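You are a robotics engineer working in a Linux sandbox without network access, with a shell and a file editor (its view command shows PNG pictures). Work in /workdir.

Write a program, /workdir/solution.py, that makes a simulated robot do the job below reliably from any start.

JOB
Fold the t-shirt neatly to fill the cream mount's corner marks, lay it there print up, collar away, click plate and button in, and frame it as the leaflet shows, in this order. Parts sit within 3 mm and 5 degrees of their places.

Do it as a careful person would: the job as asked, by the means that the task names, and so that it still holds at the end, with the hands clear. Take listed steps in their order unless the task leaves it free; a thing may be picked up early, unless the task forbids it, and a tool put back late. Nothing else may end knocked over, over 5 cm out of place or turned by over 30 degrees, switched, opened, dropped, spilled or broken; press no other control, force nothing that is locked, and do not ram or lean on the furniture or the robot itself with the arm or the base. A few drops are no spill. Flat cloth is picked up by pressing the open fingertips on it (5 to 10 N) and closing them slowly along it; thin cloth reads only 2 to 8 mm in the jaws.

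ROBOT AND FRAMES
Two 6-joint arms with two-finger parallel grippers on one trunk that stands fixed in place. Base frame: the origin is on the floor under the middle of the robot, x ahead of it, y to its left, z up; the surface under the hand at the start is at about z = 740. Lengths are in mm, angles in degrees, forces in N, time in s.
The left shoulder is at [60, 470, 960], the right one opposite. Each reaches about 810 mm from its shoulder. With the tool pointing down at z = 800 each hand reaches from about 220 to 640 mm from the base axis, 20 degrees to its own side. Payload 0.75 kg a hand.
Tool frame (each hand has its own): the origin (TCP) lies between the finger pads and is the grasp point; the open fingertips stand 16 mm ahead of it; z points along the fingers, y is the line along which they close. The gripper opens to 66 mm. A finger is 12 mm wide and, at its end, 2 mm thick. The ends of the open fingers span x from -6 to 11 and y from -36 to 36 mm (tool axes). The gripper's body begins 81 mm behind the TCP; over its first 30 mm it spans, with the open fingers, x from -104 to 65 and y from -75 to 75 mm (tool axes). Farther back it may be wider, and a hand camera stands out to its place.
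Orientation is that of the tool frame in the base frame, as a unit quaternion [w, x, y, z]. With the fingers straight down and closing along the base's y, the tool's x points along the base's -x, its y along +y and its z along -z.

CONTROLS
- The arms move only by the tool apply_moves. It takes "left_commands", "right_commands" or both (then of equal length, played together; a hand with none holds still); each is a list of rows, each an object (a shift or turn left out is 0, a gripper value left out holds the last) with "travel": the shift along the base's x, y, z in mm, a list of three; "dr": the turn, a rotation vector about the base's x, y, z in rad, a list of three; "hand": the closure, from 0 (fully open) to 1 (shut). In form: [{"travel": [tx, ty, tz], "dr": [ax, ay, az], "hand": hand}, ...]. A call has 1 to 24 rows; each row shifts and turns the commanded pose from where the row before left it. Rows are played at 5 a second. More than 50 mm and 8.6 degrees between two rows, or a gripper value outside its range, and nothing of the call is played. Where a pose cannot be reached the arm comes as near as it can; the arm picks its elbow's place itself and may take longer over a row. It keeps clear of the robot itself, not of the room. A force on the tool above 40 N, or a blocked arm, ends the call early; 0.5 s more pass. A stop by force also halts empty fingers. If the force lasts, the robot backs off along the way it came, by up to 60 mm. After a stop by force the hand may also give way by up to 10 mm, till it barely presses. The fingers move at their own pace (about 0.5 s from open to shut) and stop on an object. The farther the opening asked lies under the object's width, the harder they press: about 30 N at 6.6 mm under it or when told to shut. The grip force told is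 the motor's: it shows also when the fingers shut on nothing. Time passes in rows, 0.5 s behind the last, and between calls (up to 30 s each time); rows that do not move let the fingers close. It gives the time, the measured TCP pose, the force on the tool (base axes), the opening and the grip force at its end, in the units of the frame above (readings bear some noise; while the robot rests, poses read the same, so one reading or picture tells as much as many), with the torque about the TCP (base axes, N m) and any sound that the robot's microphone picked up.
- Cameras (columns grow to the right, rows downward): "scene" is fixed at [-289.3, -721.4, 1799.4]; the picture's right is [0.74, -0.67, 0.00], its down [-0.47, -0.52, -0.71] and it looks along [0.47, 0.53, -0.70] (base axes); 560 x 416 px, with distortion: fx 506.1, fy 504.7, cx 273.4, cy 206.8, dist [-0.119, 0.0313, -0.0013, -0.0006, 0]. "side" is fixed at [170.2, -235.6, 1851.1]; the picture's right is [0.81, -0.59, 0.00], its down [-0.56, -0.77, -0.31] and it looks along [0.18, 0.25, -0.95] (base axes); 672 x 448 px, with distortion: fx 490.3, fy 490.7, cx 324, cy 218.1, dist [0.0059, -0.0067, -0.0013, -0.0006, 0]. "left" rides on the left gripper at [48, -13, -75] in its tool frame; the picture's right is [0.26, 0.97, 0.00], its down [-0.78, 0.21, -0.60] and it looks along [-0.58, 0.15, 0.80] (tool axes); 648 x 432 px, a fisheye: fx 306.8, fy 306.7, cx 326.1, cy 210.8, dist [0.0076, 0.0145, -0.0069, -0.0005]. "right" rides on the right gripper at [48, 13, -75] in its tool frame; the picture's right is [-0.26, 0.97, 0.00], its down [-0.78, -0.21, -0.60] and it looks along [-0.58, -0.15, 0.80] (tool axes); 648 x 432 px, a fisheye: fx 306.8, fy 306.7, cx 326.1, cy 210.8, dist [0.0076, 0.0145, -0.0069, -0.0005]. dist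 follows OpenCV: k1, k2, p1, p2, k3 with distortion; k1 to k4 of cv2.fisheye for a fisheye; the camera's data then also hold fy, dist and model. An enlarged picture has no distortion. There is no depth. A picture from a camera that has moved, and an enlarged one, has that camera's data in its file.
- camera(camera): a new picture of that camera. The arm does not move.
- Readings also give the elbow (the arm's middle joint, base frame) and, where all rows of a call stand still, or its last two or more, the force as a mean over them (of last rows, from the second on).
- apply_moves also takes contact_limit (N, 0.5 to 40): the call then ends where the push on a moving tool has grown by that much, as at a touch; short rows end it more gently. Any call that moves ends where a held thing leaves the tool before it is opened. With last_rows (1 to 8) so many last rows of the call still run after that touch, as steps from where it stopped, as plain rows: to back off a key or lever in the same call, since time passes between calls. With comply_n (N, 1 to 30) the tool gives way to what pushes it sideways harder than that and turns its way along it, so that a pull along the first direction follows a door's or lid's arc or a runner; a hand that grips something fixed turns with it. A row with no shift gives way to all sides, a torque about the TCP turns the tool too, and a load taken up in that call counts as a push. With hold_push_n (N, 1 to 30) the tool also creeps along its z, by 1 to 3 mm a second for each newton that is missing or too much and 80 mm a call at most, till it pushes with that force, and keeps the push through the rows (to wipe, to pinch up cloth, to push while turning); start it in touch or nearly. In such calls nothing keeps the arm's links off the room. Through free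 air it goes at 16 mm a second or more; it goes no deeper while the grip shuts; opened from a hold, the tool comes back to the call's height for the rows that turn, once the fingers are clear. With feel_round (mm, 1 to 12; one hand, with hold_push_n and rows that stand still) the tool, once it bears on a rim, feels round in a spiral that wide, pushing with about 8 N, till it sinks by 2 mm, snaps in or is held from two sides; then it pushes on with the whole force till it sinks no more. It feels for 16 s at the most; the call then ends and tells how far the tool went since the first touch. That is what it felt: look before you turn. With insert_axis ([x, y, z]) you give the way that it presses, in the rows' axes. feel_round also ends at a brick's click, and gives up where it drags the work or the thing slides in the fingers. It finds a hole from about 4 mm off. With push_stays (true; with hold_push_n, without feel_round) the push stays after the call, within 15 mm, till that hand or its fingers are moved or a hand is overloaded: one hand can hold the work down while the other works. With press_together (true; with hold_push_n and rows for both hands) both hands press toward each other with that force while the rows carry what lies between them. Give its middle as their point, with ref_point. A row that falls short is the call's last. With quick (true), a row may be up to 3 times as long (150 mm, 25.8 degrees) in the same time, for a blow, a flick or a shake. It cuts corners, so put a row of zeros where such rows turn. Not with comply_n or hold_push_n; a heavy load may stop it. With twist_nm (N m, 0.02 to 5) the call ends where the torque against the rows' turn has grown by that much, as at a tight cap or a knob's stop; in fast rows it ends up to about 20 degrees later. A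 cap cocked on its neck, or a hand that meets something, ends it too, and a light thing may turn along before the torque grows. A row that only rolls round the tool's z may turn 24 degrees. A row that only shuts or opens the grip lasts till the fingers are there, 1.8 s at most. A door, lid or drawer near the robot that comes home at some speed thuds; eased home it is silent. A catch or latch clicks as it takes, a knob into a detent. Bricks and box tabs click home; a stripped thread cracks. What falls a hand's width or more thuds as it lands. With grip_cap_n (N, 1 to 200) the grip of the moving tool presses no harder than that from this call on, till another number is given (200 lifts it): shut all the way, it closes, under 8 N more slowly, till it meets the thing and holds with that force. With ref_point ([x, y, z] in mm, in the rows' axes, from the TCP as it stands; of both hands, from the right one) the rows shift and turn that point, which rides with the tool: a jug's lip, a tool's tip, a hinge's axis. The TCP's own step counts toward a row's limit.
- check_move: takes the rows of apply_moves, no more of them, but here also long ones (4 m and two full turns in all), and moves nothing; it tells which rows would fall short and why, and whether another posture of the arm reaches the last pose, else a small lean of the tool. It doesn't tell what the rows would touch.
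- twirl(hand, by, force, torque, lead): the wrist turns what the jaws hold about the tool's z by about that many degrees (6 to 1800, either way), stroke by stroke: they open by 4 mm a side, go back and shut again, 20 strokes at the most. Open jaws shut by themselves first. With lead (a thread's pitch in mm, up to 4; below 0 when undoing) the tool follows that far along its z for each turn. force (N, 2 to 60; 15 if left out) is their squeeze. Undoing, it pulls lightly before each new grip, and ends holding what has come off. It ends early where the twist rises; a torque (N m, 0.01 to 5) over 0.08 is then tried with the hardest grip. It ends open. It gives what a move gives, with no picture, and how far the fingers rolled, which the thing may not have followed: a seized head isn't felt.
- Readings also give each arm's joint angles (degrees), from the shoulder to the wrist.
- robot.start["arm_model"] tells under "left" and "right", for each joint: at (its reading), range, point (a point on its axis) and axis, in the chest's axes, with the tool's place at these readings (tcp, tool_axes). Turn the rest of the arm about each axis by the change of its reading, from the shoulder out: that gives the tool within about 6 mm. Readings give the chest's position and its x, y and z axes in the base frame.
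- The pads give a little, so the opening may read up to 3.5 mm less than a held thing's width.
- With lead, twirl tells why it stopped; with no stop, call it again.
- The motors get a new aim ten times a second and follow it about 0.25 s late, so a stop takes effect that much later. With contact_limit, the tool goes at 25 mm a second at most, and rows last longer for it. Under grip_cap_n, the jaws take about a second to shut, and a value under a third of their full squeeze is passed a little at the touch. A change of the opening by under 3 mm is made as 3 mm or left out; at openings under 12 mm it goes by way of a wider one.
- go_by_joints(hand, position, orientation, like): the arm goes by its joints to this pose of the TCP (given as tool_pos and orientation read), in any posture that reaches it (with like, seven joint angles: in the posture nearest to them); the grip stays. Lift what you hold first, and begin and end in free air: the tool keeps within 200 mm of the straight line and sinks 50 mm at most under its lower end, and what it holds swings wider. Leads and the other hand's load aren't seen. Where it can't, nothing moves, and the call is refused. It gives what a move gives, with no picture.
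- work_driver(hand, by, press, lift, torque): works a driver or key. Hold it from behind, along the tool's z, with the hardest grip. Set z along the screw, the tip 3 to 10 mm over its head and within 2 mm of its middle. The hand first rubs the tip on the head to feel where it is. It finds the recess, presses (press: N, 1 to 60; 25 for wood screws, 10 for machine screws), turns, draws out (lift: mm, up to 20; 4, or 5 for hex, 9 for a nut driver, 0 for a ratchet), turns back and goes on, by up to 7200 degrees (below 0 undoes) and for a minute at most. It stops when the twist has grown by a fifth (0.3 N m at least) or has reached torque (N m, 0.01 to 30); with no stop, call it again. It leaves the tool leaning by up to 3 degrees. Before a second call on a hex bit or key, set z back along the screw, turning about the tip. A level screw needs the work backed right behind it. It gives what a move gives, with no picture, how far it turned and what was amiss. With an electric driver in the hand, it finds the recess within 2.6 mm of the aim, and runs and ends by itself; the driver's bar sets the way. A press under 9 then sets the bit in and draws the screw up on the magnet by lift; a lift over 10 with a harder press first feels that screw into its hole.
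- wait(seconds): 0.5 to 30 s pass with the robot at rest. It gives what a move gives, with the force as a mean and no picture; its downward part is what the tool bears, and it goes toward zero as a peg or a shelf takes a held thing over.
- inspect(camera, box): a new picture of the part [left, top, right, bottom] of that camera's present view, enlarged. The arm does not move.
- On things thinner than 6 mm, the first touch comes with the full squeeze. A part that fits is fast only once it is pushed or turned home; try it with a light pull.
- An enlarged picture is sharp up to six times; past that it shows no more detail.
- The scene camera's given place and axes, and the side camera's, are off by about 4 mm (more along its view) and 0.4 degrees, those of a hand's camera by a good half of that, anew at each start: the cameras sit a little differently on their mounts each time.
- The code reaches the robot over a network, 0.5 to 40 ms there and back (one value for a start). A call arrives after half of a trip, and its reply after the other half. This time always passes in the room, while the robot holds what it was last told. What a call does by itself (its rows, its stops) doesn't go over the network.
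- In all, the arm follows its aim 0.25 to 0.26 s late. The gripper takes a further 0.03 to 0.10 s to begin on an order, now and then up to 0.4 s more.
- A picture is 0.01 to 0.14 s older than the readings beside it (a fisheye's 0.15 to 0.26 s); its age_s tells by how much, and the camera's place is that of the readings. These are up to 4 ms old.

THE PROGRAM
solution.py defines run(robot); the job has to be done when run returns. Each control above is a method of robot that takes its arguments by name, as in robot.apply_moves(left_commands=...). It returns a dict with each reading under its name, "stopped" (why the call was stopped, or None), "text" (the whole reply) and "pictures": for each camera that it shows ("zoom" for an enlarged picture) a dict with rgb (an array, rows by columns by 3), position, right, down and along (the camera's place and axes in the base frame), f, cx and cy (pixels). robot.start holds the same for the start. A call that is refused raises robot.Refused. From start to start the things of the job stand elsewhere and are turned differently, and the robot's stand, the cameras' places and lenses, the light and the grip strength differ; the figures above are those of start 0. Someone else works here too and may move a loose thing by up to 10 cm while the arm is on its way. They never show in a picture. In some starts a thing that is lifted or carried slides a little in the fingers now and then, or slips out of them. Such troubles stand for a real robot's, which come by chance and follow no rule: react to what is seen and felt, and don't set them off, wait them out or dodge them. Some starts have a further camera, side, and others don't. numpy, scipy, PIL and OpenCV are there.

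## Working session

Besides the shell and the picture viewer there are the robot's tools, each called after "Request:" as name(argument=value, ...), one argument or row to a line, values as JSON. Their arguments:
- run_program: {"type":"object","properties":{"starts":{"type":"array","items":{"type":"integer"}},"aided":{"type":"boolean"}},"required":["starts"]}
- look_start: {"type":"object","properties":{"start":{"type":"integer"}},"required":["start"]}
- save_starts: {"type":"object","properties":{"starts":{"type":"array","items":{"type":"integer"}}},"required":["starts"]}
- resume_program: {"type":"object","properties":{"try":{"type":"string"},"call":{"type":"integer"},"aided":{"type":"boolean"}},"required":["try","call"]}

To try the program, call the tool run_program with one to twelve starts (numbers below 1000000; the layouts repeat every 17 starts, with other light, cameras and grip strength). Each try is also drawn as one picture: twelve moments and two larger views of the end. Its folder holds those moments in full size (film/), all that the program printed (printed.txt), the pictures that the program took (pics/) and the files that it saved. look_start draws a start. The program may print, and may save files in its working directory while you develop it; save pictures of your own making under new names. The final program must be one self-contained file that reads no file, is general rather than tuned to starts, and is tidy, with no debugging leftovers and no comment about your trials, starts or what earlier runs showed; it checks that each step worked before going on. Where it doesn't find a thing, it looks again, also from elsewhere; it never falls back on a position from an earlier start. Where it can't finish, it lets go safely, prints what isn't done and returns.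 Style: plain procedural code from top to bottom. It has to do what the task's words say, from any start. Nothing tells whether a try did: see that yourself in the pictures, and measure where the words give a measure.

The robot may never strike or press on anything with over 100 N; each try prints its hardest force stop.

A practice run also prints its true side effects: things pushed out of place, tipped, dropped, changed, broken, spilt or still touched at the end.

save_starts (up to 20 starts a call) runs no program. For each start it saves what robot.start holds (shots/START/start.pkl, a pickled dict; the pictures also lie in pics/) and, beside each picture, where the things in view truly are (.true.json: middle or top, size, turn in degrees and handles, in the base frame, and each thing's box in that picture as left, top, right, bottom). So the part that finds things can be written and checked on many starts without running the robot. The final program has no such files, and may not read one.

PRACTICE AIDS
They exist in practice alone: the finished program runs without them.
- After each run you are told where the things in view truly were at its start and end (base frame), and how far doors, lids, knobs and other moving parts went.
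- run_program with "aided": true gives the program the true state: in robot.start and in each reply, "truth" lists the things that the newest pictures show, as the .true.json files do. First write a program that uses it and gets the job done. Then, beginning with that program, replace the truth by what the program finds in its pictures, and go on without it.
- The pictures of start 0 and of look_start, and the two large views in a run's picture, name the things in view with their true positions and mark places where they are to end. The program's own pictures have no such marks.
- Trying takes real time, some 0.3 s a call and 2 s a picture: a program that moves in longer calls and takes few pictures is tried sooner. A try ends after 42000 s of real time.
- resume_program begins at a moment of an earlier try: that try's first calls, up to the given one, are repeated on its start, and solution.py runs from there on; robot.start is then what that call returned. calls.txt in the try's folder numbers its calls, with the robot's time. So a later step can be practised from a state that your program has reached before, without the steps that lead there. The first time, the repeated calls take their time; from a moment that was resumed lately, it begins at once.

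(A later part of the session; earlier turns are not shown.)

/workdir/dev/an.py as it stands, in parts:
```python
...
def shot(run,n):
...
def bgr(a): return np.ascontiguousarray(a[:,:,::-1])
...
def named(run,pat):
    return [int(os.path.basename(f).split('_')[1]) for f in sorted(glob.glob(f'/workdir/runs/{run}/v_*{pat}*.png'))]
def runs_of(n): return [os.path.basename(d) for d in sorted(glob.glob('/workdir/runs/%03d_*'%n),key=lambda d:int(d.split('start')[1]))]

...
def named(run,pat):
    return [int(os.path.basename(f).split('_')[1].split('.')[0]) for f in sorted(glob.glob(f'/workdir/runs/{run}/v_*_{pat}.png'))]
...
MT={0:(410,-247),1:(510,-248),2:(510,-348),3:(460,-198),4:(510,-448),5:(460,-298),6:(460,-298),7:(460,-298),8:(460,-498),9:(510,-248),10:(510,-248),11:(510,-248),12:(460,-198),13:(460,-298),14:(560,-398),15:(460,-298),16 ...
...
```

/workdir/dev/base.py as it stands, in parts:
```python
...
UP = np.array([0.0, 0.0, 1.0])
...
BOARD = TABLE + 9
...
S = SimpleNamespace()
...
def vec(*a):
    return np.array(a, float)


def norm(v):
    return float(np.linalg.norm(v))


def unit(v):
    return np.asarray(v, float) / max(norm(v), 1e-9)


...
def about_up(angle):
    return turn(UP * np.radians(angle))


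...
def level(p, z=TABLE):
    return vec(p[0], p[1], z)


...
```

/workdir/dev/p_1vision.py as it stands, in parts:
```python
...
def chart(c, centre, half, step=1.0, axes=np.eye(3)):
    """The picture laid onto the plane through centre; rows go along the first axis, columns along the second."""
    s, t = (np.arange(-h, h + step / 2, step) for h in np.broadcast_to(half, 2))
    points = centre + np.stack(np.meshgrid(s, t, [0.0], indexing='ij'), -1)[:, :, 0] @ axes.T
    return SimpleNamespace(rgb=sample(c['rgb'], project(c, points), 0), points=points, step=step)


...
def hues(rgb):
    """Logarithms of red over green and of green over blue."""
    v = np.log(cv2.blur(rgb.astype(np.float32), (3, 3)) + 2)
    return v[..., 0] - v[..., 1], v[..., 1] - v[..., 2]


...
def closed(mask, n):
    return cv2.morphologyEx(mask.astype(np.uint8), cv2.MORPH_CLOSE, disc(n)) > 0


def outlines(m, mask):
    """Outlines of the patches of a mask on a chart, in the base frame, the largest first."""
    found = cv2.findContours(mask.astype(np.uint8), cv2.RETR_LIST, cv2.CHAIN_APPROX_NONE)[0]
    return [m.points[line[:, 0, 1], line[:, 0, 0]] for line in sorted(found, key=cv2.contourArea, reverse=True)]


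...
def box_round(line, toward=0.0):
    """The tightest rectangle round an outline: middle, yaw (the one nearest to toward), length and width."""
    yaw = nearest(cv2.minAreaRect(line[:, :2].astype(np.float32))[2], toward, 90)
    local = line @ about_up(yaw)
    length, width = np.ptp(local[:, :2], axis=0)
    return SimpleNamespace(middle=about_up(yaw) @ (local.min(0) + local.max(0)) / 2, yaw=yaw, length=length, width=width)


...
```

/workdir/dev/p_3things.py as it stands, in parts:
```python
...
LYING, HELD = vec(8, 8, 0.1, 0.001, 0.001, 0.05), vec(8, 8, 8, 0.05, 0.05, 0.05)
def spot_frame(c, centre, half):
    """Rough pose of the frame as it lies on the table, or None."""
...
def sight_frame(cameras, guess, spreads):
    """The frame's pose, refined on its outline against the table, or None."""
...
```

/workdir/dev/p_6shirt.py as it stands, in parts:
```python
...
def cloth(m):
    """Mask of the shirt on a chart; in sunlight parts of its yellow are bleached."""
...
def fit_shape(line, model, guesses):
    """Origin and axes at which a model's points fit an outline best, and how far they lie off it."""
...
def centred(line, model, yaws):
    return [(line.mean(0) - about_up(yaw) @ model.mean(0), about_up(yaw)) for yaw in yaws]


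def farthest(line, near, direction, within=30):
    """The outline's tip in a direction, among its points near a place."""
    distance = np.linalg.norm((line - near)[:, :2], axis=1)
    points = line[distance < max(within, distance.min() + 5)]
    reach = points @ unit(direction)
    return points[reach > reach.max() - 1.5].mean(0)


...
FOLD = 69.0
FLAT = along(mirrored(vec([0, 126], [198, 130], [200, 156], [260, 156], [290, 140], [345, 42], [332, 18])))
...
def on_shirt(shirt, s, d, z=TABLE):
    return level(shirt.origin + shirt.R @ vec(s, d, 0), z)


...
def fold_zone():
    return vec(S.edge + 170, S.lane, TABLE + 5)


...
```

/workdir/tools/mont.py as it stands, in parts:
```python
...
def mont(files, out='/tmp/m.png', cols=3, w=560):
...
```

View /tmp/m.png

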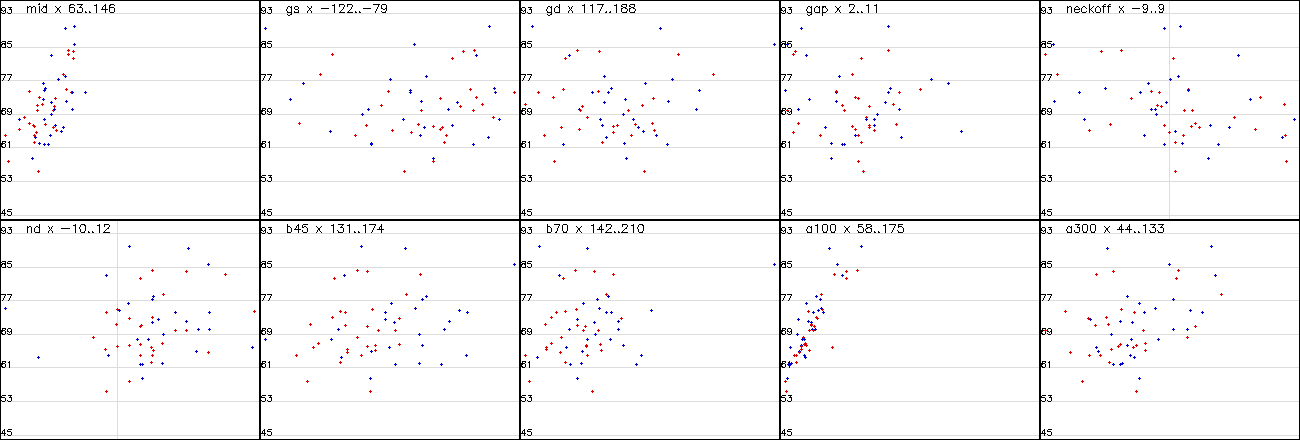

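```bash
cd /workdir; cat > /tmp/t2.py <<'E'
exec(open('/workdir/dev/an.py').read())
R=np.load('/tmp/rows.npy'); names='run start side gs gd es ed gap neckoff ns nd b45 b70 a45 a100 a170 a300'.split(); D=dict(zip(names,R.T))
mid=(D['gd']+D['ed'])/2; print(R[(mid>95)|(D['a45']>95)][:,:8]); R=R[(mid<95)&(D['a45']<95)]; D=dict(zip(names,R.T)); D['mid']=(D['gd']+D['ed'])/2; D['des']=D['es']-D['gs']
for side in (1,-1):
    k=D['side']==side; print(side,{n:(round(D[n][k].mean()),float(round(D[n][k].std(),1))) for n in names[3:]+['mid']})
for tgt in ('a45','a100'):
 for fs in (['mid'],['mid','gs'],['mid','gd'],['mid','side'],['mid','gap'],['mid','b45'],['mid','des'],['mid','gs','gd','des','b45','b70','side','gap']):
  X=np.c_[np.ones(len(R)),np.transpose([D[f]-D[f].mean() for f in fs])]
  w=np.linalg.lstsq(X,D[tgt],rcond=None)[0]; print(tgt,fs,np.round(w,2).tolist(),D[tgt].std().round(1),(X@w-D[tgt]).std().round(1))
E
python3 /tmp/t2.py; cat > /tmp/t3.py <<'E'
exec(open('/workdir/dev/an.py').read())
def say(*a): pass
E=[]
for rn in (46,48,49,50,58):
  for run in runs_of(rn):
    s=run.split('start')[1]; fl=named(run,'findlaid')
    if not fl: continue
    c=shot(run,fl[0]); t=[t for t in c['_truth'] if 'shirt' in t['name']][0]
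    neck=vec(*t['neck'])+S.mount-vec(*MT[int(s)%17],BOARD)
    m=chart(c,fold_zone(),240); line=outlines(m,closed(cloth(m),5))[0]
    sh=fit_shape(line,FLAT,centred(line,FLAT,(-20,0,20))); loc=(line-sh.origin)@sh.R
    top=FLAT[FLAT[:,0]>318]
    f=fit_shape(line,top,[(sh.origin,sh.R)]); col=(f.origin+f.R@vec(335,0,0)-sh.origin)@sh.R
    own=(vec(*t['own_corners'])+S.mount-vec(*MT[int(s)%17],BOARD)-sh.origin)@sh.R
    nk=(neck-sh.origin)@sh.R
    E.append([nk[1],col[1],nk[0],(loc[abs(loc[:,0]-25)<4,1].max()+loc[abs(loc[:,0]-25)<4,1].min())/2,np.percentile(f.misses,90)])
E=np.array(E); print(len(E),E.mean(0),E.std(0),(E[:,0]-E[:,1]).std(),np.corrcoef(E[:,0],E[:,3])[0,1]); print(E[:,:2].T.round())
E
python3 /tmp/t3.py
```

```text
[[ 49.  326.    1.  -82.8 142.8 -80.7 139.1   2.4]
 [ 49.  328.   -1.  -85.9 147.4 -86.5 145.    1.9]
 [ 49.  331.   -1.  -91.4 139.6 -87.5 130.1  10.9]
 [ 49.  338.    1.  -85.2 135.3 -86.6 136.1   2. ]
 [ 49.  338.   -1.  -84.6 137.9 -87.5 134.    4.6]]
1 {'gs': (-94, 9.0), 'gd': (139, 12.6), 'es': (-93, 8.2), 'ed': (13, 16.3), 'gap': (4, 1.2), 'neckoff': (0, 4.4), 'ns': (-1, 1.9), 'nd': (3, 3.1), 'b45': (147, 5.3), 'b70': (155, 6.6), 'a45': (70, 7.2), 'a100': (71, 8.0), 'a170': (70, 6.6), 'a300': (72, 14.1), 'mid': (76, 6.2)}
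-1 {'gs': (-96, 10.8), 'gd': (147, 13.5), 'es': (-96, 10.1), 'ed': (12, 16.5), 'gap': (4, 1.7), 'neckoff': (0, 4.2), 'ns': (-4, 4.1), 'nd': (3, 4.3), 'b45': (155, 8.7), 'b70': (162, 11.8), 'a45': (72, 8.1), 'a100': (70, 8.0), 'a170': (73, 9.5), 'a300': (79, 12.2), 'mid': (80, 4.9)}
a45 ['mid'] [70.88, 0.84] 7.7 6.0
a45 ['mid', 'gs'] [70.88, 0.85, -0.02] 7.7 6.0
a45 ['mid', 'gd'] [70.88, 0.85, -0.01] 7.7 6.0
a45 ['mid', 'side'] [70.88, 0.87, 0.6] 7.7 5.9
a45 ['mid', 'gap'] [70.88, 0.86, -0.89] 7.7 5.8
a45 ['mid', 'b45'] [70.88, 0.93, -0.12] 7.7 5.9
a45 ['mid', 'des'] [70.88, 0.84, 0.03] 7.7 6.0
a45 ['mid', 'gs', 'gd', 'des', 'b45', 'b70', 'side', 'gap'] [70.88, 1.0, -0.04, -0.03, 0.11, -0.29, 0.11, -0.12, -1.15] 7.7 5.6
a100 ['mid'] [70.87, 0.87] 8.0 6.3
a100 ['mid', 'gs'] [70.87, 0.86, 0.17] 8.0 6.0
a100 ['mid', 'gd'] [70.87, 0.91, -0.11] 8.0 6.1
a100 ['mid', 'side'] [70.87, 0.97, 2.13] 8.0 5.9
a100 ['mid', 'gap'] [70.87, 0.88, -0.47] 8.0 6.2
a100 ['mid', 'b45'] [70.87, 1.1, -0.33] 8.0 5.8
a100 ['mid', 'des'] [70.87, 0.87, -0.22] 8.0 6.2
a100 ['mid', 'gs', 'gd', 'des', 'b45', 'b70', 'side', 'gap'] [70.87, 1.14, 0.15, 0.05, 0.01, -0.37, 0.05, 1.13, -0.96] 8.0 5.4Traceback (most recent call last):
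  File "/tmp/t3.py", line 16, in <module>
    E.append([nk[1],col[1],nk[0],(loc[abs(loc[:,0]-25)<4,1].max()+loc[abs(loc[:,0]-25)<4,1].min())/2,np.percentile(f.misses,90)])
                                  ~~~~~~~~~~~~~~~~~~~~~~~~~~~~~^^
    return umr_maximum(a, axis, None, out, keepdims, initial, where)
ValueError: zero-size array to reduction operation maximum which has no identity
```

```bash
cd /workdir; cat > /tmp/t3.py <<'E'
exec(open('/workdir/dev/an.py').read())
def say(*a): pass
first=True
for rn in (48,49,50,58):
  for run in runs_of(rn):
    s=run.split('start')[1]; fp=named(run,'findpacket'); fo=named(run,'follow')
    if len(fp)<2: continue
    name=shot(run,fp[0])['_name']; fp=[n for n in fp if shot(run,n)['_name']==name]
    out=[]
    c=shot(run,[n for n in fo if n<fp[0] and shot(run,n)['_name']==name][-1]); t=[t for t in c['_truth'] if 'shirt' in t['name']][0]
    off=S.mount-vec(*MT[int(s)%17],BOARD)
    neck=vec(*t['neck'])+off; m=chart(c,fold_zone()+5*UP,240); line=outlines(m,closed(cloth(m),5))[0]; b=box_round(line); loc=(line-neck)@about_up(b.yaw)
    e=lambda x:(loc[abs(loc[:,0]-x)<5,1].max()+loc[abs(loc[:,0]-x)<5,1].min())/2
    out.append('strip %4.0f %4.0f %4.0f %4.0f |'%(-e(-45),-e(-100),-e(-170),-e(-300)))
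    for k,n in enumerate([fp[0],fp[1],fp[-1]]):
        c=shot(run,n); t=[t for t in c['_truth'] if 'shirt' in t['name']][0]
        if first: print(t); first=False
        P=vec(*t['corners']); neck=vec(*t['neck']); mid=P.mean(0)
        far=np.argsort((P-mid)@unit(level(neck-mid,0)))
        ax=unit(level(P[far[2:]].mean(0)-P[far[:2]].mean(0),0))
        m=chart(c,level(mid+off,760),170); line=outlines(m,closed(cloth(m),5))[0]; b=box_round(line,180 if k==0 else 0)
        out.append('%4.0f %4.0f w%3.0f |'%(-(neck-mid)@np.cross(UP,ax),-((neck+off-b.middle)@about_up(b.yaw))[1],b.width))
    print(rn,s,*out)
E
python3 /tmp/t3.py
```

```text
{'name': 'yellow baby t-shirt', 'centre': [321.0, -22.0, 753.0], 'corners': [[238.0, 58.0, 748.0], [240.0, -102.0, 742.0], [394.0, -100.0, 756.0], [389.0, 60.0, 764.0]], 'top_z': 781.0, 'own_corners': [[241.0, -67.0, 750.0], [249.0, 3.0, 749.0], [308.0, 55.0, 754.0], [322.0, -121.0, 742.0]], 'lies_open': 0.31, 'neck': [238.0, -23.0, 755.0]}
49 323 strip   -3   -7   -4   -4 |   -1    8 w193 |   -3   11 w181 |   -2   12 w188 |
49 324 strip   -7   -8   -6   -2 |   -9    2 w186 |   -4    1 w187 |   -3    3 w196 |
49 325 strip    3    2    2   -4 |   14   11 w169 |   12   13 w166 |   14   14 w166 |
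49 326 strip  -13  -13  -13  -12 |  -13  -13 w176 |  -11  -17 w177 |  -11  -16 w177 |
49 327 strip    3   -5    1    1 |   15   14 w157 |   25   21 w157 |   26   22 w162 |
49 328 strip    4    2    2    3 |   11   11 w171 |   17   12 w173 |   17   11 w179 |
49 331 strip    7    3   -1    5 |   14   18 w185 |   13   18 w188 |   14   19 w188 |
49 332 strip    5    8    8   11 |    3    5 w192 |    3    1 w185 |    5   -0 w195 |
49 335 strip  -11  -18  -13  -11 |   -8   -7 w159 |   -5   -8 w153 |   -4   -8 w151 |
49 336 strip   -5   -7   -6   -5 |   14    7 w180 |   17    9 w178 |   17    9 w178 |
49 337 strip   -5   -9   -9   -9 |    1   -2 w172 |    3    1 w185 |    6    5 w186 |
49 338 strip    8    6    9    6 |   12   12 w171 |   11    8 w165 |   11    7 w167 |
50 342 strip    2    0    2    5 |   20   11 w146 |   22   11 w151 |   19   10 w152 |
50 343 strip   -7   -3    2   -2 |   -8   -7 w172 |   -9   -8 w170 |   -9   -7 w171 |
50 346 strip   -5   -8   -8   -4 |    6    2 w144 |    3    1 w145 |    1   -0 w144 |
50 347 strip   -3   -6   -7   -7 |    9    8 w137 |   28   17 w156 |   27   14 w158 |
50 350 strip    6    9   14   12 |    5    5 w169 |    2    1 w165 |    2    1 w165 |
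50 351 strip    0   -0   -1    0 |   13   14 w155 |   12   14 w159 |   11   15 w157 |
50 352 strip    3    0   -0    7 |    5    9 w156 |    5    6 w157 |    7    4 w157 |
50 353 strip   -3   -4   -3    4 |    7    3 w170 |    6   -0 w169 |    6   -0 w168 |
58 357 strip    7    4    6   13 |   21   17 w149 |   19   21 w145 |   20   20 w146 |
58 358 strip   -1   -3   -1   -1 |   -8   -2 w154 |   -8   -2 w150 |   -8   -2 w152 |
58 361 strip   21   17   19   24 |   21   19 w155 |   29   19 w159 |   28   19 w159 |
58 362 strip   10    8   11   14 |   24   12 w155 |   19    9 w164 |   14    7 w161 |
58 363 strip   -2   -5   -8    1 |    1    9 w168 |    1    5 w159 |    4    7 w162 |
58 364 strip   -4   -4   -3  -10 |    8   -1 w151 |    8    6 w161 |    8    7 w158 |
58 365 strip    4    2    4    3 |   12   17 w152 |   16   17 w161 |   13   19 w157 |
58 368 strip   -0   -2   -2    3 |   14   14 w150 |    9   12 w152 |    5   12 w152 |
58 369 strip   -9  -11   -9   -5 |  -20   -3 w172 |  -19   -8 w165 |  -18   -7 w165 |
58 371 strip  -11  -14  -16  -12 |  -18  -11 w151 |  -23  -14 w153 |  -23  -14 w150 |
58 373 strip    4   -0    2    6 |   10   10 w156 |    3    9 w158 |    3   10 w159 |
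```

```bash
cd /workdir; cat > /tmp/t3.py <<'E'
exec(open('/workdir/dev/an.py').read())
def say(*a): pass
E=[]; ims=[]
for rn in (46,48,49,50,58):
  for run in runs_of(rn):
    s=run.split('start')[1]; fl=named(run,'findlaid'); fo=named(run,'follow')
    if not fl or not fo: continue
    row=[]
    for k,n in enumerate((fl[0],fo[0])):
        c=shot(run,n); t=[t for t in c['_truth'] if 'shirt' in t['name']][0]
        neck=vec(*t['neck'])+S.mount-vec(*MT[int(s)%17],BOARD)
        m=chart(c,fold_zone(),240); line=outlines(m,closed(cloth(m),5))[0]
        if k==0: sh=fit_shape(line,FLAT,centred(line,FLAT,(-20,0,20)))
        else: sh=fit_shape(line,np.clip(FLAT,(-np.inf,-np.inf,0),(np.inf,FOLD,0)),[(sh.origin,sh.R)])
        loc=(line-sh.origin)@sh.R
        top=FLAT[(FLAT[:,0]>318)&(abs(FLAT[:,1])<62)]
        f=fit_shape(line,top,[(sh.origin,sh.R)]); col=(f.origin+f.R@vec(335,0,0)-sh.origin)@sh.R
        tips=[(farthest(line,on_shirt(sh,345,42*side),sh.R@vec(1,0,0),28)-sh.origin)@sh.R for side in (1,-1)]
        nk=(neck-sh.origin)@sh.R
        row+=[nk[1],col[1]-nk[1],(tips[0][1]+tips[1][1])/2-nk[1],tips[0][1]-tips[1][1]]
    E.append(row)
E=np.array(E); print(len(E),E.mean(0),E.std(0)); print(E.T.round().astype(int))
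E
python3 /tmp/t3.py
```

```text
31 [ 0.3  2.2  1.7 76.1  0.2  1.5  1.3 77.5] [4.3 1.8 1.6 2.5 6.8 1.9 1.7 3.2]
[[ -5   1  -1  -3   2   8   2  -1  -3   0   6   0   1  -8  -1   0   5   0   0  -1  -6   6   0   8   1   2   8  -4  -9  -3   2]
 [  5   3   2   2   1  -1   3  -3   4   3   1   3   2   5   2   3   2   3   2   4   5   1   1   1  -1   1   1   5   2   4   2]
 [  4   4   2   1   2   1   3  -2   3   1   3   3   2   1   1   4   2   3   1   3   3   1   2  -1  -2   3  -1   3  -1   4   2]
 [ 75  78  76  74  77  79  77  82  74  72  69  76  76  75  78  76  76  72  79  74  77  77  77  78  77  76  77  75  80  73  77]
 [-12  -5   1  -4   6   0   3  -6  -9  -9   0   0   5  -6  -1   8   3   4   2  -5   5   4  15  11   0   4   8   2 -16  -6   5]
 [  5   3   1   3   1   0   2  -3   3   3   0   1   1   4   1   1   3   0   1   5   2   1   0  -2  -2   1   1   2   1   5   1]
 [  3   2   0   1   1   1   3  -3   2   1   2   2   1   0   0   2   2   3   1   4   2   2   2  -3  -3   2   2   3  -1   3   1]
 [ 77  77  75  76  80  83  77  84  77  79  70  79  80  74  77  79  76  73  82  73  78  77  79  78  80  77  75  75  83  74  80]]
```

```bash
cd /workdir; python3 - <<'E'
import glob,re,os
n=0
for d in sorted(glob.glob('runs/0[3-5]*_start*')):
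    try: L=open(d+'/log.txt').read().split('\n')
    except Exception: continue
    n+=any(l.startswith('flat') for l in L)
    last=''
    for l in L:
        if not l.startswith(('#','UNR','CLOSE')): last=l[:70]
        elif 'STOP' in l: print(d[5:],l.split()[0],l.split('STOP')[1][:70],'<<',last)
        if l.startswith(('STUCK','SLIPPED')): print(d[5:],l[:80])
print(n)
E
```

```text
031_start221 #97  stopped in row 3 (right hand): it sank and bears again, or is held fr << touch [ 0.4  1.5 15.3]
031_start221 STUCK the frame could not be gripped
031_start224 STUCK the plate could not be picked up
031_start226 #33  stopped in row 3 (right hand): the force on the tool passed its limit << part button [ 320.3 -330.2  745.3] [0. 0.] -0.0 None
031_start227 STUCK the plate could not be picked up
031_start231 STUCK the plate could not be picked up
031_start234 STUCK the plate could not be picked up
031_start235 STUCK the frame could not be gripped
033_start221 STUCK the plate could not be picked up
033_start222 STUCK the plate could not be picked up
033_start227 #65  stopped in row 6 (right hand): the force on the tool passed its limit << try [0. 0.] [-0.2 -0.2 -5.7]
033_start234 #92  stopped in row 6 (right hand): the force on the tool passed its limit << try [-0.7 -1.1] [ 0.3 -0.1 -5.3]
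034_start239 #67  stopped in row 7 (left hand): the held thing left the tool; the comma << flat [285.9 236.6 745. ] -9.5 32503 [ 18.7 106.  123.9] [[-72, -39, -1
034_start240 STUCK the shirt was not found
034_start241 #30  stopped in row 5 (left hand): the held thing left the tool; the comma << frame [535.4 402.3 788. ] [-3.   0.3 -0. ] 86.28178256887549 86.089583
034_start241 #31  stopped in row 14 (left hand): the force on the tool passed its limit << frame [535.4 402.3 788. ] [-3.   0.3 -0. ] 86.28178256887549 86.089583
034_start243 #49  stopped in row 1 (right hand): the force on the tool passed its limit << part button [ 323.3 -330.4  750.9] [0. 0.] -0.0 None
034_start243 STUCK the plate could not be picked up
034_start246 #117  stopped in row 1 (left hand): the force on the tool passed its limit  << flat [222.8   6.1 745. ] 1.0 31927 [ 47.1  96.  113.8] [[52, 79, 95, 1
034_start247 #76  stopped in row 2 (left hand): the force on the tool passed its limit  << pinch [('left', array([507.9, 201.4, 740. ]), array([ 1.7, -5.5,  3.9]
034_start247 STUCK the shirt was not found
035_start238 #28  stopped in row 2 (right hand): the force on the tool passed its limit << 
035_start238 #31  stopped in row 3 (right hand): the force on the tool passed its limit << 
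035_start238 #61  stopped in row 3 (right hand): the force on the tool passed its limit << 
036_start255 STUCK not flat
036_start257 STUCK not flat
036_start258 STUCK the right hand cannot reach [570.  50. 725.]
036_start259 STUCK the right hand cannot reach [277. 240. 756.]
036_start260 #50  stopped in row 1 (right hand): the force on the tool passed its limit << part button [ 330.1 -328.9  750.8] [-0.  0.] 0.0 None
036_start260 STUCK the plate could not be picked up
036_start261 STUCK hem
036_start263 STUCK the plate could not be picked up
036_start264 STUCK not flat
036_start267 STUCK not flat
036_start269 STUCK the plate could not be picked up
038_start273 STUCK wrong scoop
038_start274 #120  stopped in row 7 (left hand): the held thing left the tool; the comma << edges right 245 139 128 [[43, 85, 69, 72, 75], [76, 75, 68, 63, 63]]
038_start275 STUCK the right hand cannot reach [508.  85. 749.]
038_start278 #101  stopped in row 1 (right hand): the force on the tool passed its limit << hem 4.3 0.0
038_start278 STUCK hem
038_start281 STUCK the right hand cannot reach [613.   5. 749.]
038_start284 STUCK the right hand cannot reach [512.  85. 749.]
038_start286 STUCK the right hand cannot reach [520. 105. 756.]
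045_start290 #230  stopped in row 1 (right hand): the force on the tool passed its limit << part button [125.1   1.5  -1.2] [0. 0.] 21.3
045_start290 #262  stopped in row 1 (right hand): the force on the tool passed its limit << part button [127.2   1.6  -0.7] [0. 0.] 21.3
045_start290 #329  stopped in row 1 (right hand): the force on the tool passed its limit << part button [125.9   1.7  -5.2] [0. 0.] 21.3
045_start291 #322  stopped in row 7 (right hand): the force on the tool passed its limit << pressed 17 [ 1.5 -0.5  6.8] 0
045_start291 #324  stopped in row 8 (right hand): the force on the tool passed its limit << pressed 23 [ 2.8 -0.6  7.8] 0
045_start291 #363  stopped in row 6 (right hand): the force on the tool passed its limit << pressed 17 [ 2.8 -1.   6.6] 0
045_start291 #365  stopped in row 8 (right hand): the force on the tool passed its limit << pressed 23 [ 2.2 -0.   7.3] 0
045_start291 #403  stopped in row 6 (right hand): the force on the tool passed its limit << pressed 17 [2.9 0.3 6.2] 0
045_start291 #407  stopped in row 8 (right hand): the force on the tool passed its limit << pressed 23 [ 2.7 -0.6  6.5] 0
045_start292 #94  stopped in row 13 (right hand): the held thing left the tool; the com << pinch [('left', array([562.5,  87.5, 744.8]), array([-0.5, -1.5, -0.7]
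045_start301 #218  stopped in row 4 (right hand): the held thing left the tool; the comm << try [-0.2  1.3] [2.3 2.  1.2] 1
045_start301 #236  stopped in row 1 (right hand): the force on the tool passed its limit << part button [-105.8  108.2    1. ] [0. 0.] 52.5
045_start302 #223  stopped in row 5 (right hand): the force on the tool passed its limit << try [-1.  -0.8] [-1.1  3.5  4.9] 0
045_start304 #167  stopped in row 1 (left hand): the arm was blocked (hand on the other  << edges {'right': (254, np.float64(161.54647563647552))} [[73, 70, 63, 5
045_start304 #173  stopped in row 1 (left hand): the arm was blocked (hand on the other  << pinch [('left', array([562.2,  61. , 760.8]), array([0., 0., 0.]), 0, 
045_start304 #177  stopped in row 1 (left hand): the arm was blocked (hand on the other  << pinch [('left', array([555.9,  68.6, 753.9]), array([0., 0., 0.]), 0, 
046_start306 #447  stopped in row 2 (right hand): the force on the tool passed its limit << down [ 0.7 -3.6 -1.7]
046_start306 STUCK the button did not click in
046_start308 STUCK the button did not click in
046_start309 #100  stopped in row 1 (right hand): the held thing left the tool; the comm << down [-0.1  2.4  0.5]
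046_start310 #68  stopped in row 2 (right hand): the force on the tool passed its limit << down [-0.2 -1.9 -1.3]
046_start310 #69  stopped in row 2 (right hand): the force on the tool passed its limit << down [-0.2 -1.9 -1.3]
046_start310 #455  stopped in row 2 (right hand): the held thing left the tool; the comm << try [1.5 8.7] [-0.2  8.3 -6. ] 0
046_start310 STUCK the plate did not click in
046_start311 STUCK the button did not click in
046_start313 STUCK the button did not click in
046_start315 #120  stopped in row 3 (right hand): the force on the tool passed its limit << down [-2.1 -2.4  1. ]
046_start318 #64  stopped in row 2 (right hand): the force on the tool passed its limit << down [ 0.6 -0.7 -0.6]
046_start318 STUCK the plate did not click in
046_start320 #329  stopped in row 4 (right hand): the held thing left the tool; the comm << held button [ 1.  -1.1 -9.4] [  2.3   0.2 -11.2] [-0.  -4.9 -0. ] TRUE
046_start320 #980  stopped in row 8 (right hand): the force on the tool passed its limit << pressed 23 [4.1 0.3 6.1] 0
046_start320 STUCK the button did not click in
047_start314 #58  stopped in row 5 (right hand): the force on the tool passed its limit << part button [-130.   480.6    5.7] [-15.1  26.2] 120.0 TRUE tilt 32 er
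048_start306 #283  stopped in row 2 (right hand): the force on the tool passed its limit << down [25.3 32.4 16.1] 744.0 [-3.5 28.4]
048_start306 STUCK the plate did not click in
048_start321 #121  stopped in row 3 (right hand): the held thing left the tool; the comm << down [ 1.3 -0.8  0.6] 741.3 [-14.2   2.5]
049_start327 #26  stopped in row 7 (left hand): the held thing left the tool; the comma << frame left [529.5 121.7 788. ] 1.9 0.0
049_start331 #151  stopped in row 2 (right hand): the held thing left the tool; the comm << edges [243.  -61.1 745. ] -2.2 [[76, 79, 75, 77, 72], [127, 130, 128, 
049_start335 #201  stopped in row 4 (right hand): the held thing left the tool; the comm << down [-0.2  1.  -0.8] 743.2 [-11.1   9.3]
050_start340 STUCK the shirt does not lie flat
050_start341 STUCK plate or button was not found
050_start349 STUCK plate or button was not found
050_start356 STUCK plate or button was not found
058_start365 #31  stopped in row 4 (left hand): the force on the tool passed its limit  << 
058_start373 #222  stopped in row 12 (right hand): the held thing left the tool; the com << side 11 13 cost 9.3 0.7 [-0.7 -4.3 -1.5] [-1.1  0.9 -9.6] 13 TRUE tilt
60
```

```bash
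cd /workdir; grep -h "^moved" runs/0*/log.txt | sort | uniq -c; python3 - <<'E'
exec(open('/workdir/dev/an.py').read())
# true jumps of things between consecutive pictures while nothing was gripped near them
for rn in range(30,59):
  for run in runs_of(rn):
    fs=sorted(glob.glob(f'runs/{run}/shots/*.pkl'),key=lambda f:int(os.path.basename(f)[:-4]))
    try: L={int(l.split()[0][1:]):l for l in open(f'runs/{run}/log.txt') if l.startswith('#')}
    except Exception: continue
    import re
    last={}
    for f in fs:
        n=int(os.path.basename(f)[:-4]); t=pickle.load(open(f,'rb'))['truth']
        for th in t or []:
            k=th['name'].split()[-1]; p=vec(*th['centre'])
            if k in last and norm(p-last[k][1])>22:
                pts=[vec(*map(float,g.split(','))) for i in range(last[k][0]-1,n+1) if i in L for g in re.findall(r'\| [lr] \[([^\]]*)\]',L[i])]
                low=min([q[2] for q in pts],default=999)
                if low>797 and p[2]<770 and last[k][1][2]<770: print(run,k,last[k][0],n,(p-last[k][1]).round(),th.get('tilt'))
            last[k]=(n,p)
E
```

```text
     41 moved 0
      2 moved 114
      1 moved 115
      1 moved 135
      2 moved 136
034_start244 frame 22 25 [-61.  21.   0.] 0
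046_start318 button 123 125 [ -32. -135.    0.] 95
046_start321 plate 179 183 [-11.  33.   1.] 34
047_start314 button 22 26 [12. 57. -1.] 31
050_start352 plate 22 24 [45. -9.  0.] 0
```

```bash
cd /workdir; grep -c "^moved [1-9]" runs/0*/log.txt | grep -v ":0"; for f in $(grep -l "^moved [1-9]" runs/0*/log.txt); do echo $f; grep -E "^(heap|moved)" $f | cut -c1-100; done
```

```text
runs/045_start293/log.txt:3
runs/045_start294/log.txt:3
runs/045_start293/log.txt
heap [ 410.3 -178.8  745. ] 62.3 [-2.7 -5.  -5. ] [166.7   0.3  -5. ] [1.3 4.3]
heap [385.2 -31.7 745. ] 62.2 [-8.6 -9.  -5. ] [174.9   8.1  -5. ] [2.4 6.3]
moved 136
heap [385.2 -31.8 745. ] 62.3 [-8.3 -8.8 -5. ] [175.2   8.3  -5. ] [2.5 6.4]
moved 136
heap [385.1 -31.5 745. ] 62.3 [-8.5 -9.1 -5. ] [174.6   8.1  -5. ] [2.5 6.3]
moved 135
runs/045_start294/log.txt
heap [ 389.6 -107.5  745. ] 77.1 [-2.5 -2.  -5. ] [174.9   0.6  -5. ] [1.3 4.9]
heap [355.8   0.7 745. ] 70.4 [-5.5 -3.2 -5. ] [178.4   4.   -5. ] [1.3 4.8]
moved 114
heap [355.6   0.6 745. ] 70.3 [-4.8 -2.9 -5. ] [178.1   4.2  -5. ] [1.3 4.8]
moved 114
heap [355.7   0.7 745. ] 70.3 [-5.6 -3.2 -5. ] [178.3   4.1  -5. ] [1.3 4.8]
moved 115
```

```bash
cd /workdir; rm -rf old/dev9; cp -r dev old/dev9; cat > /tmp/t.py <<'E'
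exec(open('/workdir/dev/an.py').read())
def say(*a): pass
for run in runs_of(58):
    s=int(run.split('start')[1]); out=[]
    for n in named(run,'takeframe'):
        c=shot(run,n); t=[t for t in c['_truth'] if 'frame' in t['name']]
        if not t: out.append('?'); continue
        view=lambda *a: c
        g=spot_frame(c,level(vec(*t[0]['centre']),BOARD),100)
        f=g and sight_frame([c['_name']],g,LYING)
        out.append((g is not None, f and int((f.misses<1.2).sum())))
    print(s,out)
# upside-down plate pictures
ims=[]
for n in (59,63,74,78,88,92):
    c=shot('058_start366',n); t=[t for t in c['_truth'] if 'plate' in t['name']][0]; p=vec(*t['centre'])
    m=chart(c,level(p,757),45,0.25); red,warm=hues(m.rgb)
    ims+= [bgr(m.rgb),cv2.cvtColor(np.clip(red*400+100,0,255).astype(np.uint8),cv2.COLOR_GRAY2BGR)]
    print(t['centre'],t['tilt'],c['position']-p)
mont(ims,cols=6,w=240)
E
python3 /tmp/t.py; ls runs/05[1-7]*/v_*tip* runs/05[1-7]*/v_*plate* 2>/dev/null
```

```text
357 [(False, None), (False, None)]
358 [(False, None), (False, None)]
361 [(False, None), (False, None), (False, None)]
362 [(False, None), (False, None), (False, None)]
363 [(False, None)]
364 [(False, None), (False, None), (False, None)]
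365 [(False, None), (False, None), (False, None)]
366 ['?', '?']
368 [(False, None), (False, None)]
369 [(False, None), (False, None)]
371 [(False, None), (False, None), (False, None)]
373 [(False, None), (False, None)]
runs/054_start349/v_048_tipplateover.png
runs/054_start349/v_048_tipplateover.png
runs/054_start349/v_068_tipplateover.png
runs/054_start349/v_068_tipplateover.png
runs/055_start341/v_049_tipplateover.png
runs/055_start341/v_049_tipplateover.png
runs/055_start341/v_073_tipplateover.png
runs/055_start341/v_073_tipplateover.png
runs/055_start341/v_091_tipplateover.png
runs/055_start341/v_091_tipplateover.png
runs/056_start356/v_050_tipplateover.png
runs/056_start356/v_050_tipplateover.png
runs/057_start341/v_067_tipplateover.png
runs/057_start341/v_067_tipplateover.png
runs/057_start341/v_071_tipplateover.png
runs/057_start341/v_071_tipplateover.png
runs/057_start341/v_096_tipplateover.png
runs/057_start341/v_096_tipplateover.png
runs/057_start341/v_100_tipplateover.png
runs/057_start341/v_100_tipplateover.png
runs/057_start341/v_124_tipplateover.png
runs/057_start341/v_124_tipplateover.png
runs/057_start341/v_128_tipplateover.png
runs/057_start341/v_128_tipplateover.png
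runs/057_start341/v_153_tipplateover.png
runs/057_start341/v_153_tipplateover.png
runs/057_start341/v_157_tipplateover.png
runs/057_start341/v_157_tipplateover.png
runs/057_start341/v_184_tipplateover.png
runs/057_start341/v_184_tipplateover.png
runs/057_start341/v_188_tipplateover.png
runs/057_start341/v_188_tipplateover.png
runs/057_start341/v_213_tipplateover.png
runs/057_start341/v_213_tipplateover.png
runs/057_start341/v_217_tipplateover.png
runs/057_start341/v_217_tipplateover.png
runs/057_start341/v_241_tipplateover.png
runs/057_start341/v_241_tipplateover.png
runs/057_start341/v_245_tipplateover.png
runs/057_start341/v_245_tipplateover.pngTraceback (most recent call last):
  File "/tmp/t.py", line 16, in <module>
    c=shot('058_start366',n); t=[t for t in c['_truth'] if 'plate' in t['name']][0]; p=vec(*t['centre'])
                                ~~~~~~~~~~~~~~~~~~~~~~~~~~~~~~~~~~~~~~~~~~~~~~~~^^^
IndexError: list index out of range
```

View /tmp/m.png

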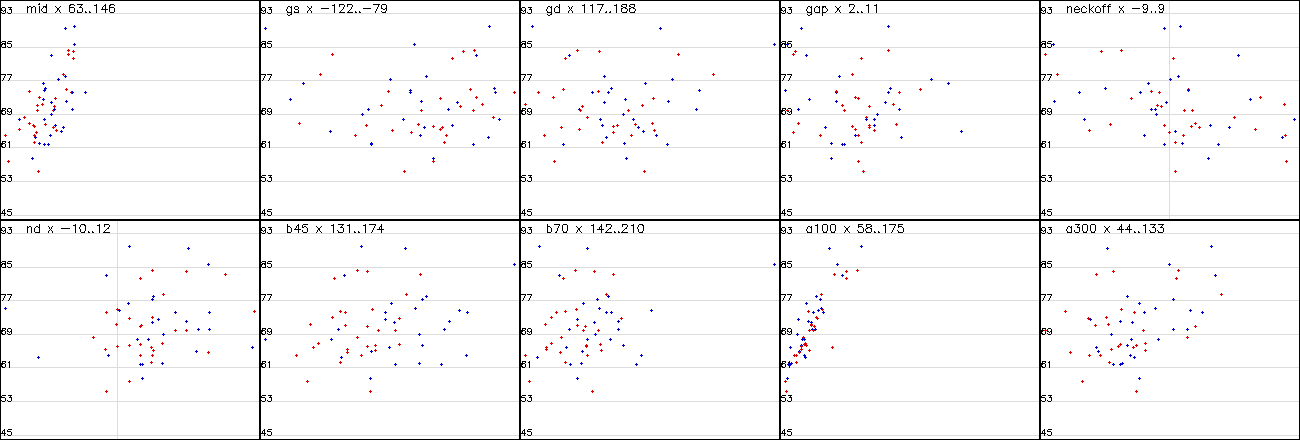

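```bash
cd /workdir; cat > /tmp/t.py <<'E'
exec(open('/workdir/dev/an.py').read())
def say(*a): pass
for run in runs_of(58):
    s=int(run.split('start')[1]); out=[]
    for n in named(run,'takeframe'):
        c=shot(run,n); t=[t for t in c['_truth'] if 'frame' in t['name']]
        if not t: out.append('?'); continue
        view=lambda *a: c
        g=spot_frame(c,level(vec(*t[0]['centre']),BOARD),260)
        f=g and sight_frame([c['_name']],g,LYING)
        out.append((g is not None, f and int((f.misses<1.2).sum())))
    print(s,out)
ims=[]
for run,n in [('058_start366',n) for n in (53,59,63,78,92)]+[('054_start349',48),('055_start341',49),('056_start356',50),('057_start341',71)]:
    c=shot(run,n); p=c['position']+c['along']*(757-c['position'][2])/c['along'][2]
    m=chart(c,p,45,0.25); red,warm=hues(m.rgb)
    ims+= [bgr(m.rgb),cv2.cvtColor(np.clip(red*400+100,0,255).astype(np.uint8),cv2.COLOR_GRAY2BGR)]
mont(ims,cols=6,w=240)
E
python3 /tmp/t.py
```

```text
357 [(True, 248), (True, 222)]
358 [(True, 252), (True, 272)]
361 [(True, 348), (True, 295), (True, 321)]
362 [(True, 224), (True, 193), (True, 214)]
363 [(True, 222)]
364 [(True, 281), (True, 292), (True, 273)]
365 [(True, 285), (True, 277), (True, 280)]
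366 ['?', '?']
368 [(True, 344), (True, 273)]
369 [(True, 345), (True, 218)]
371 [(True, 250), (True, 357), (True, 298)]
373 [(True, 240), (True, 205)]
```

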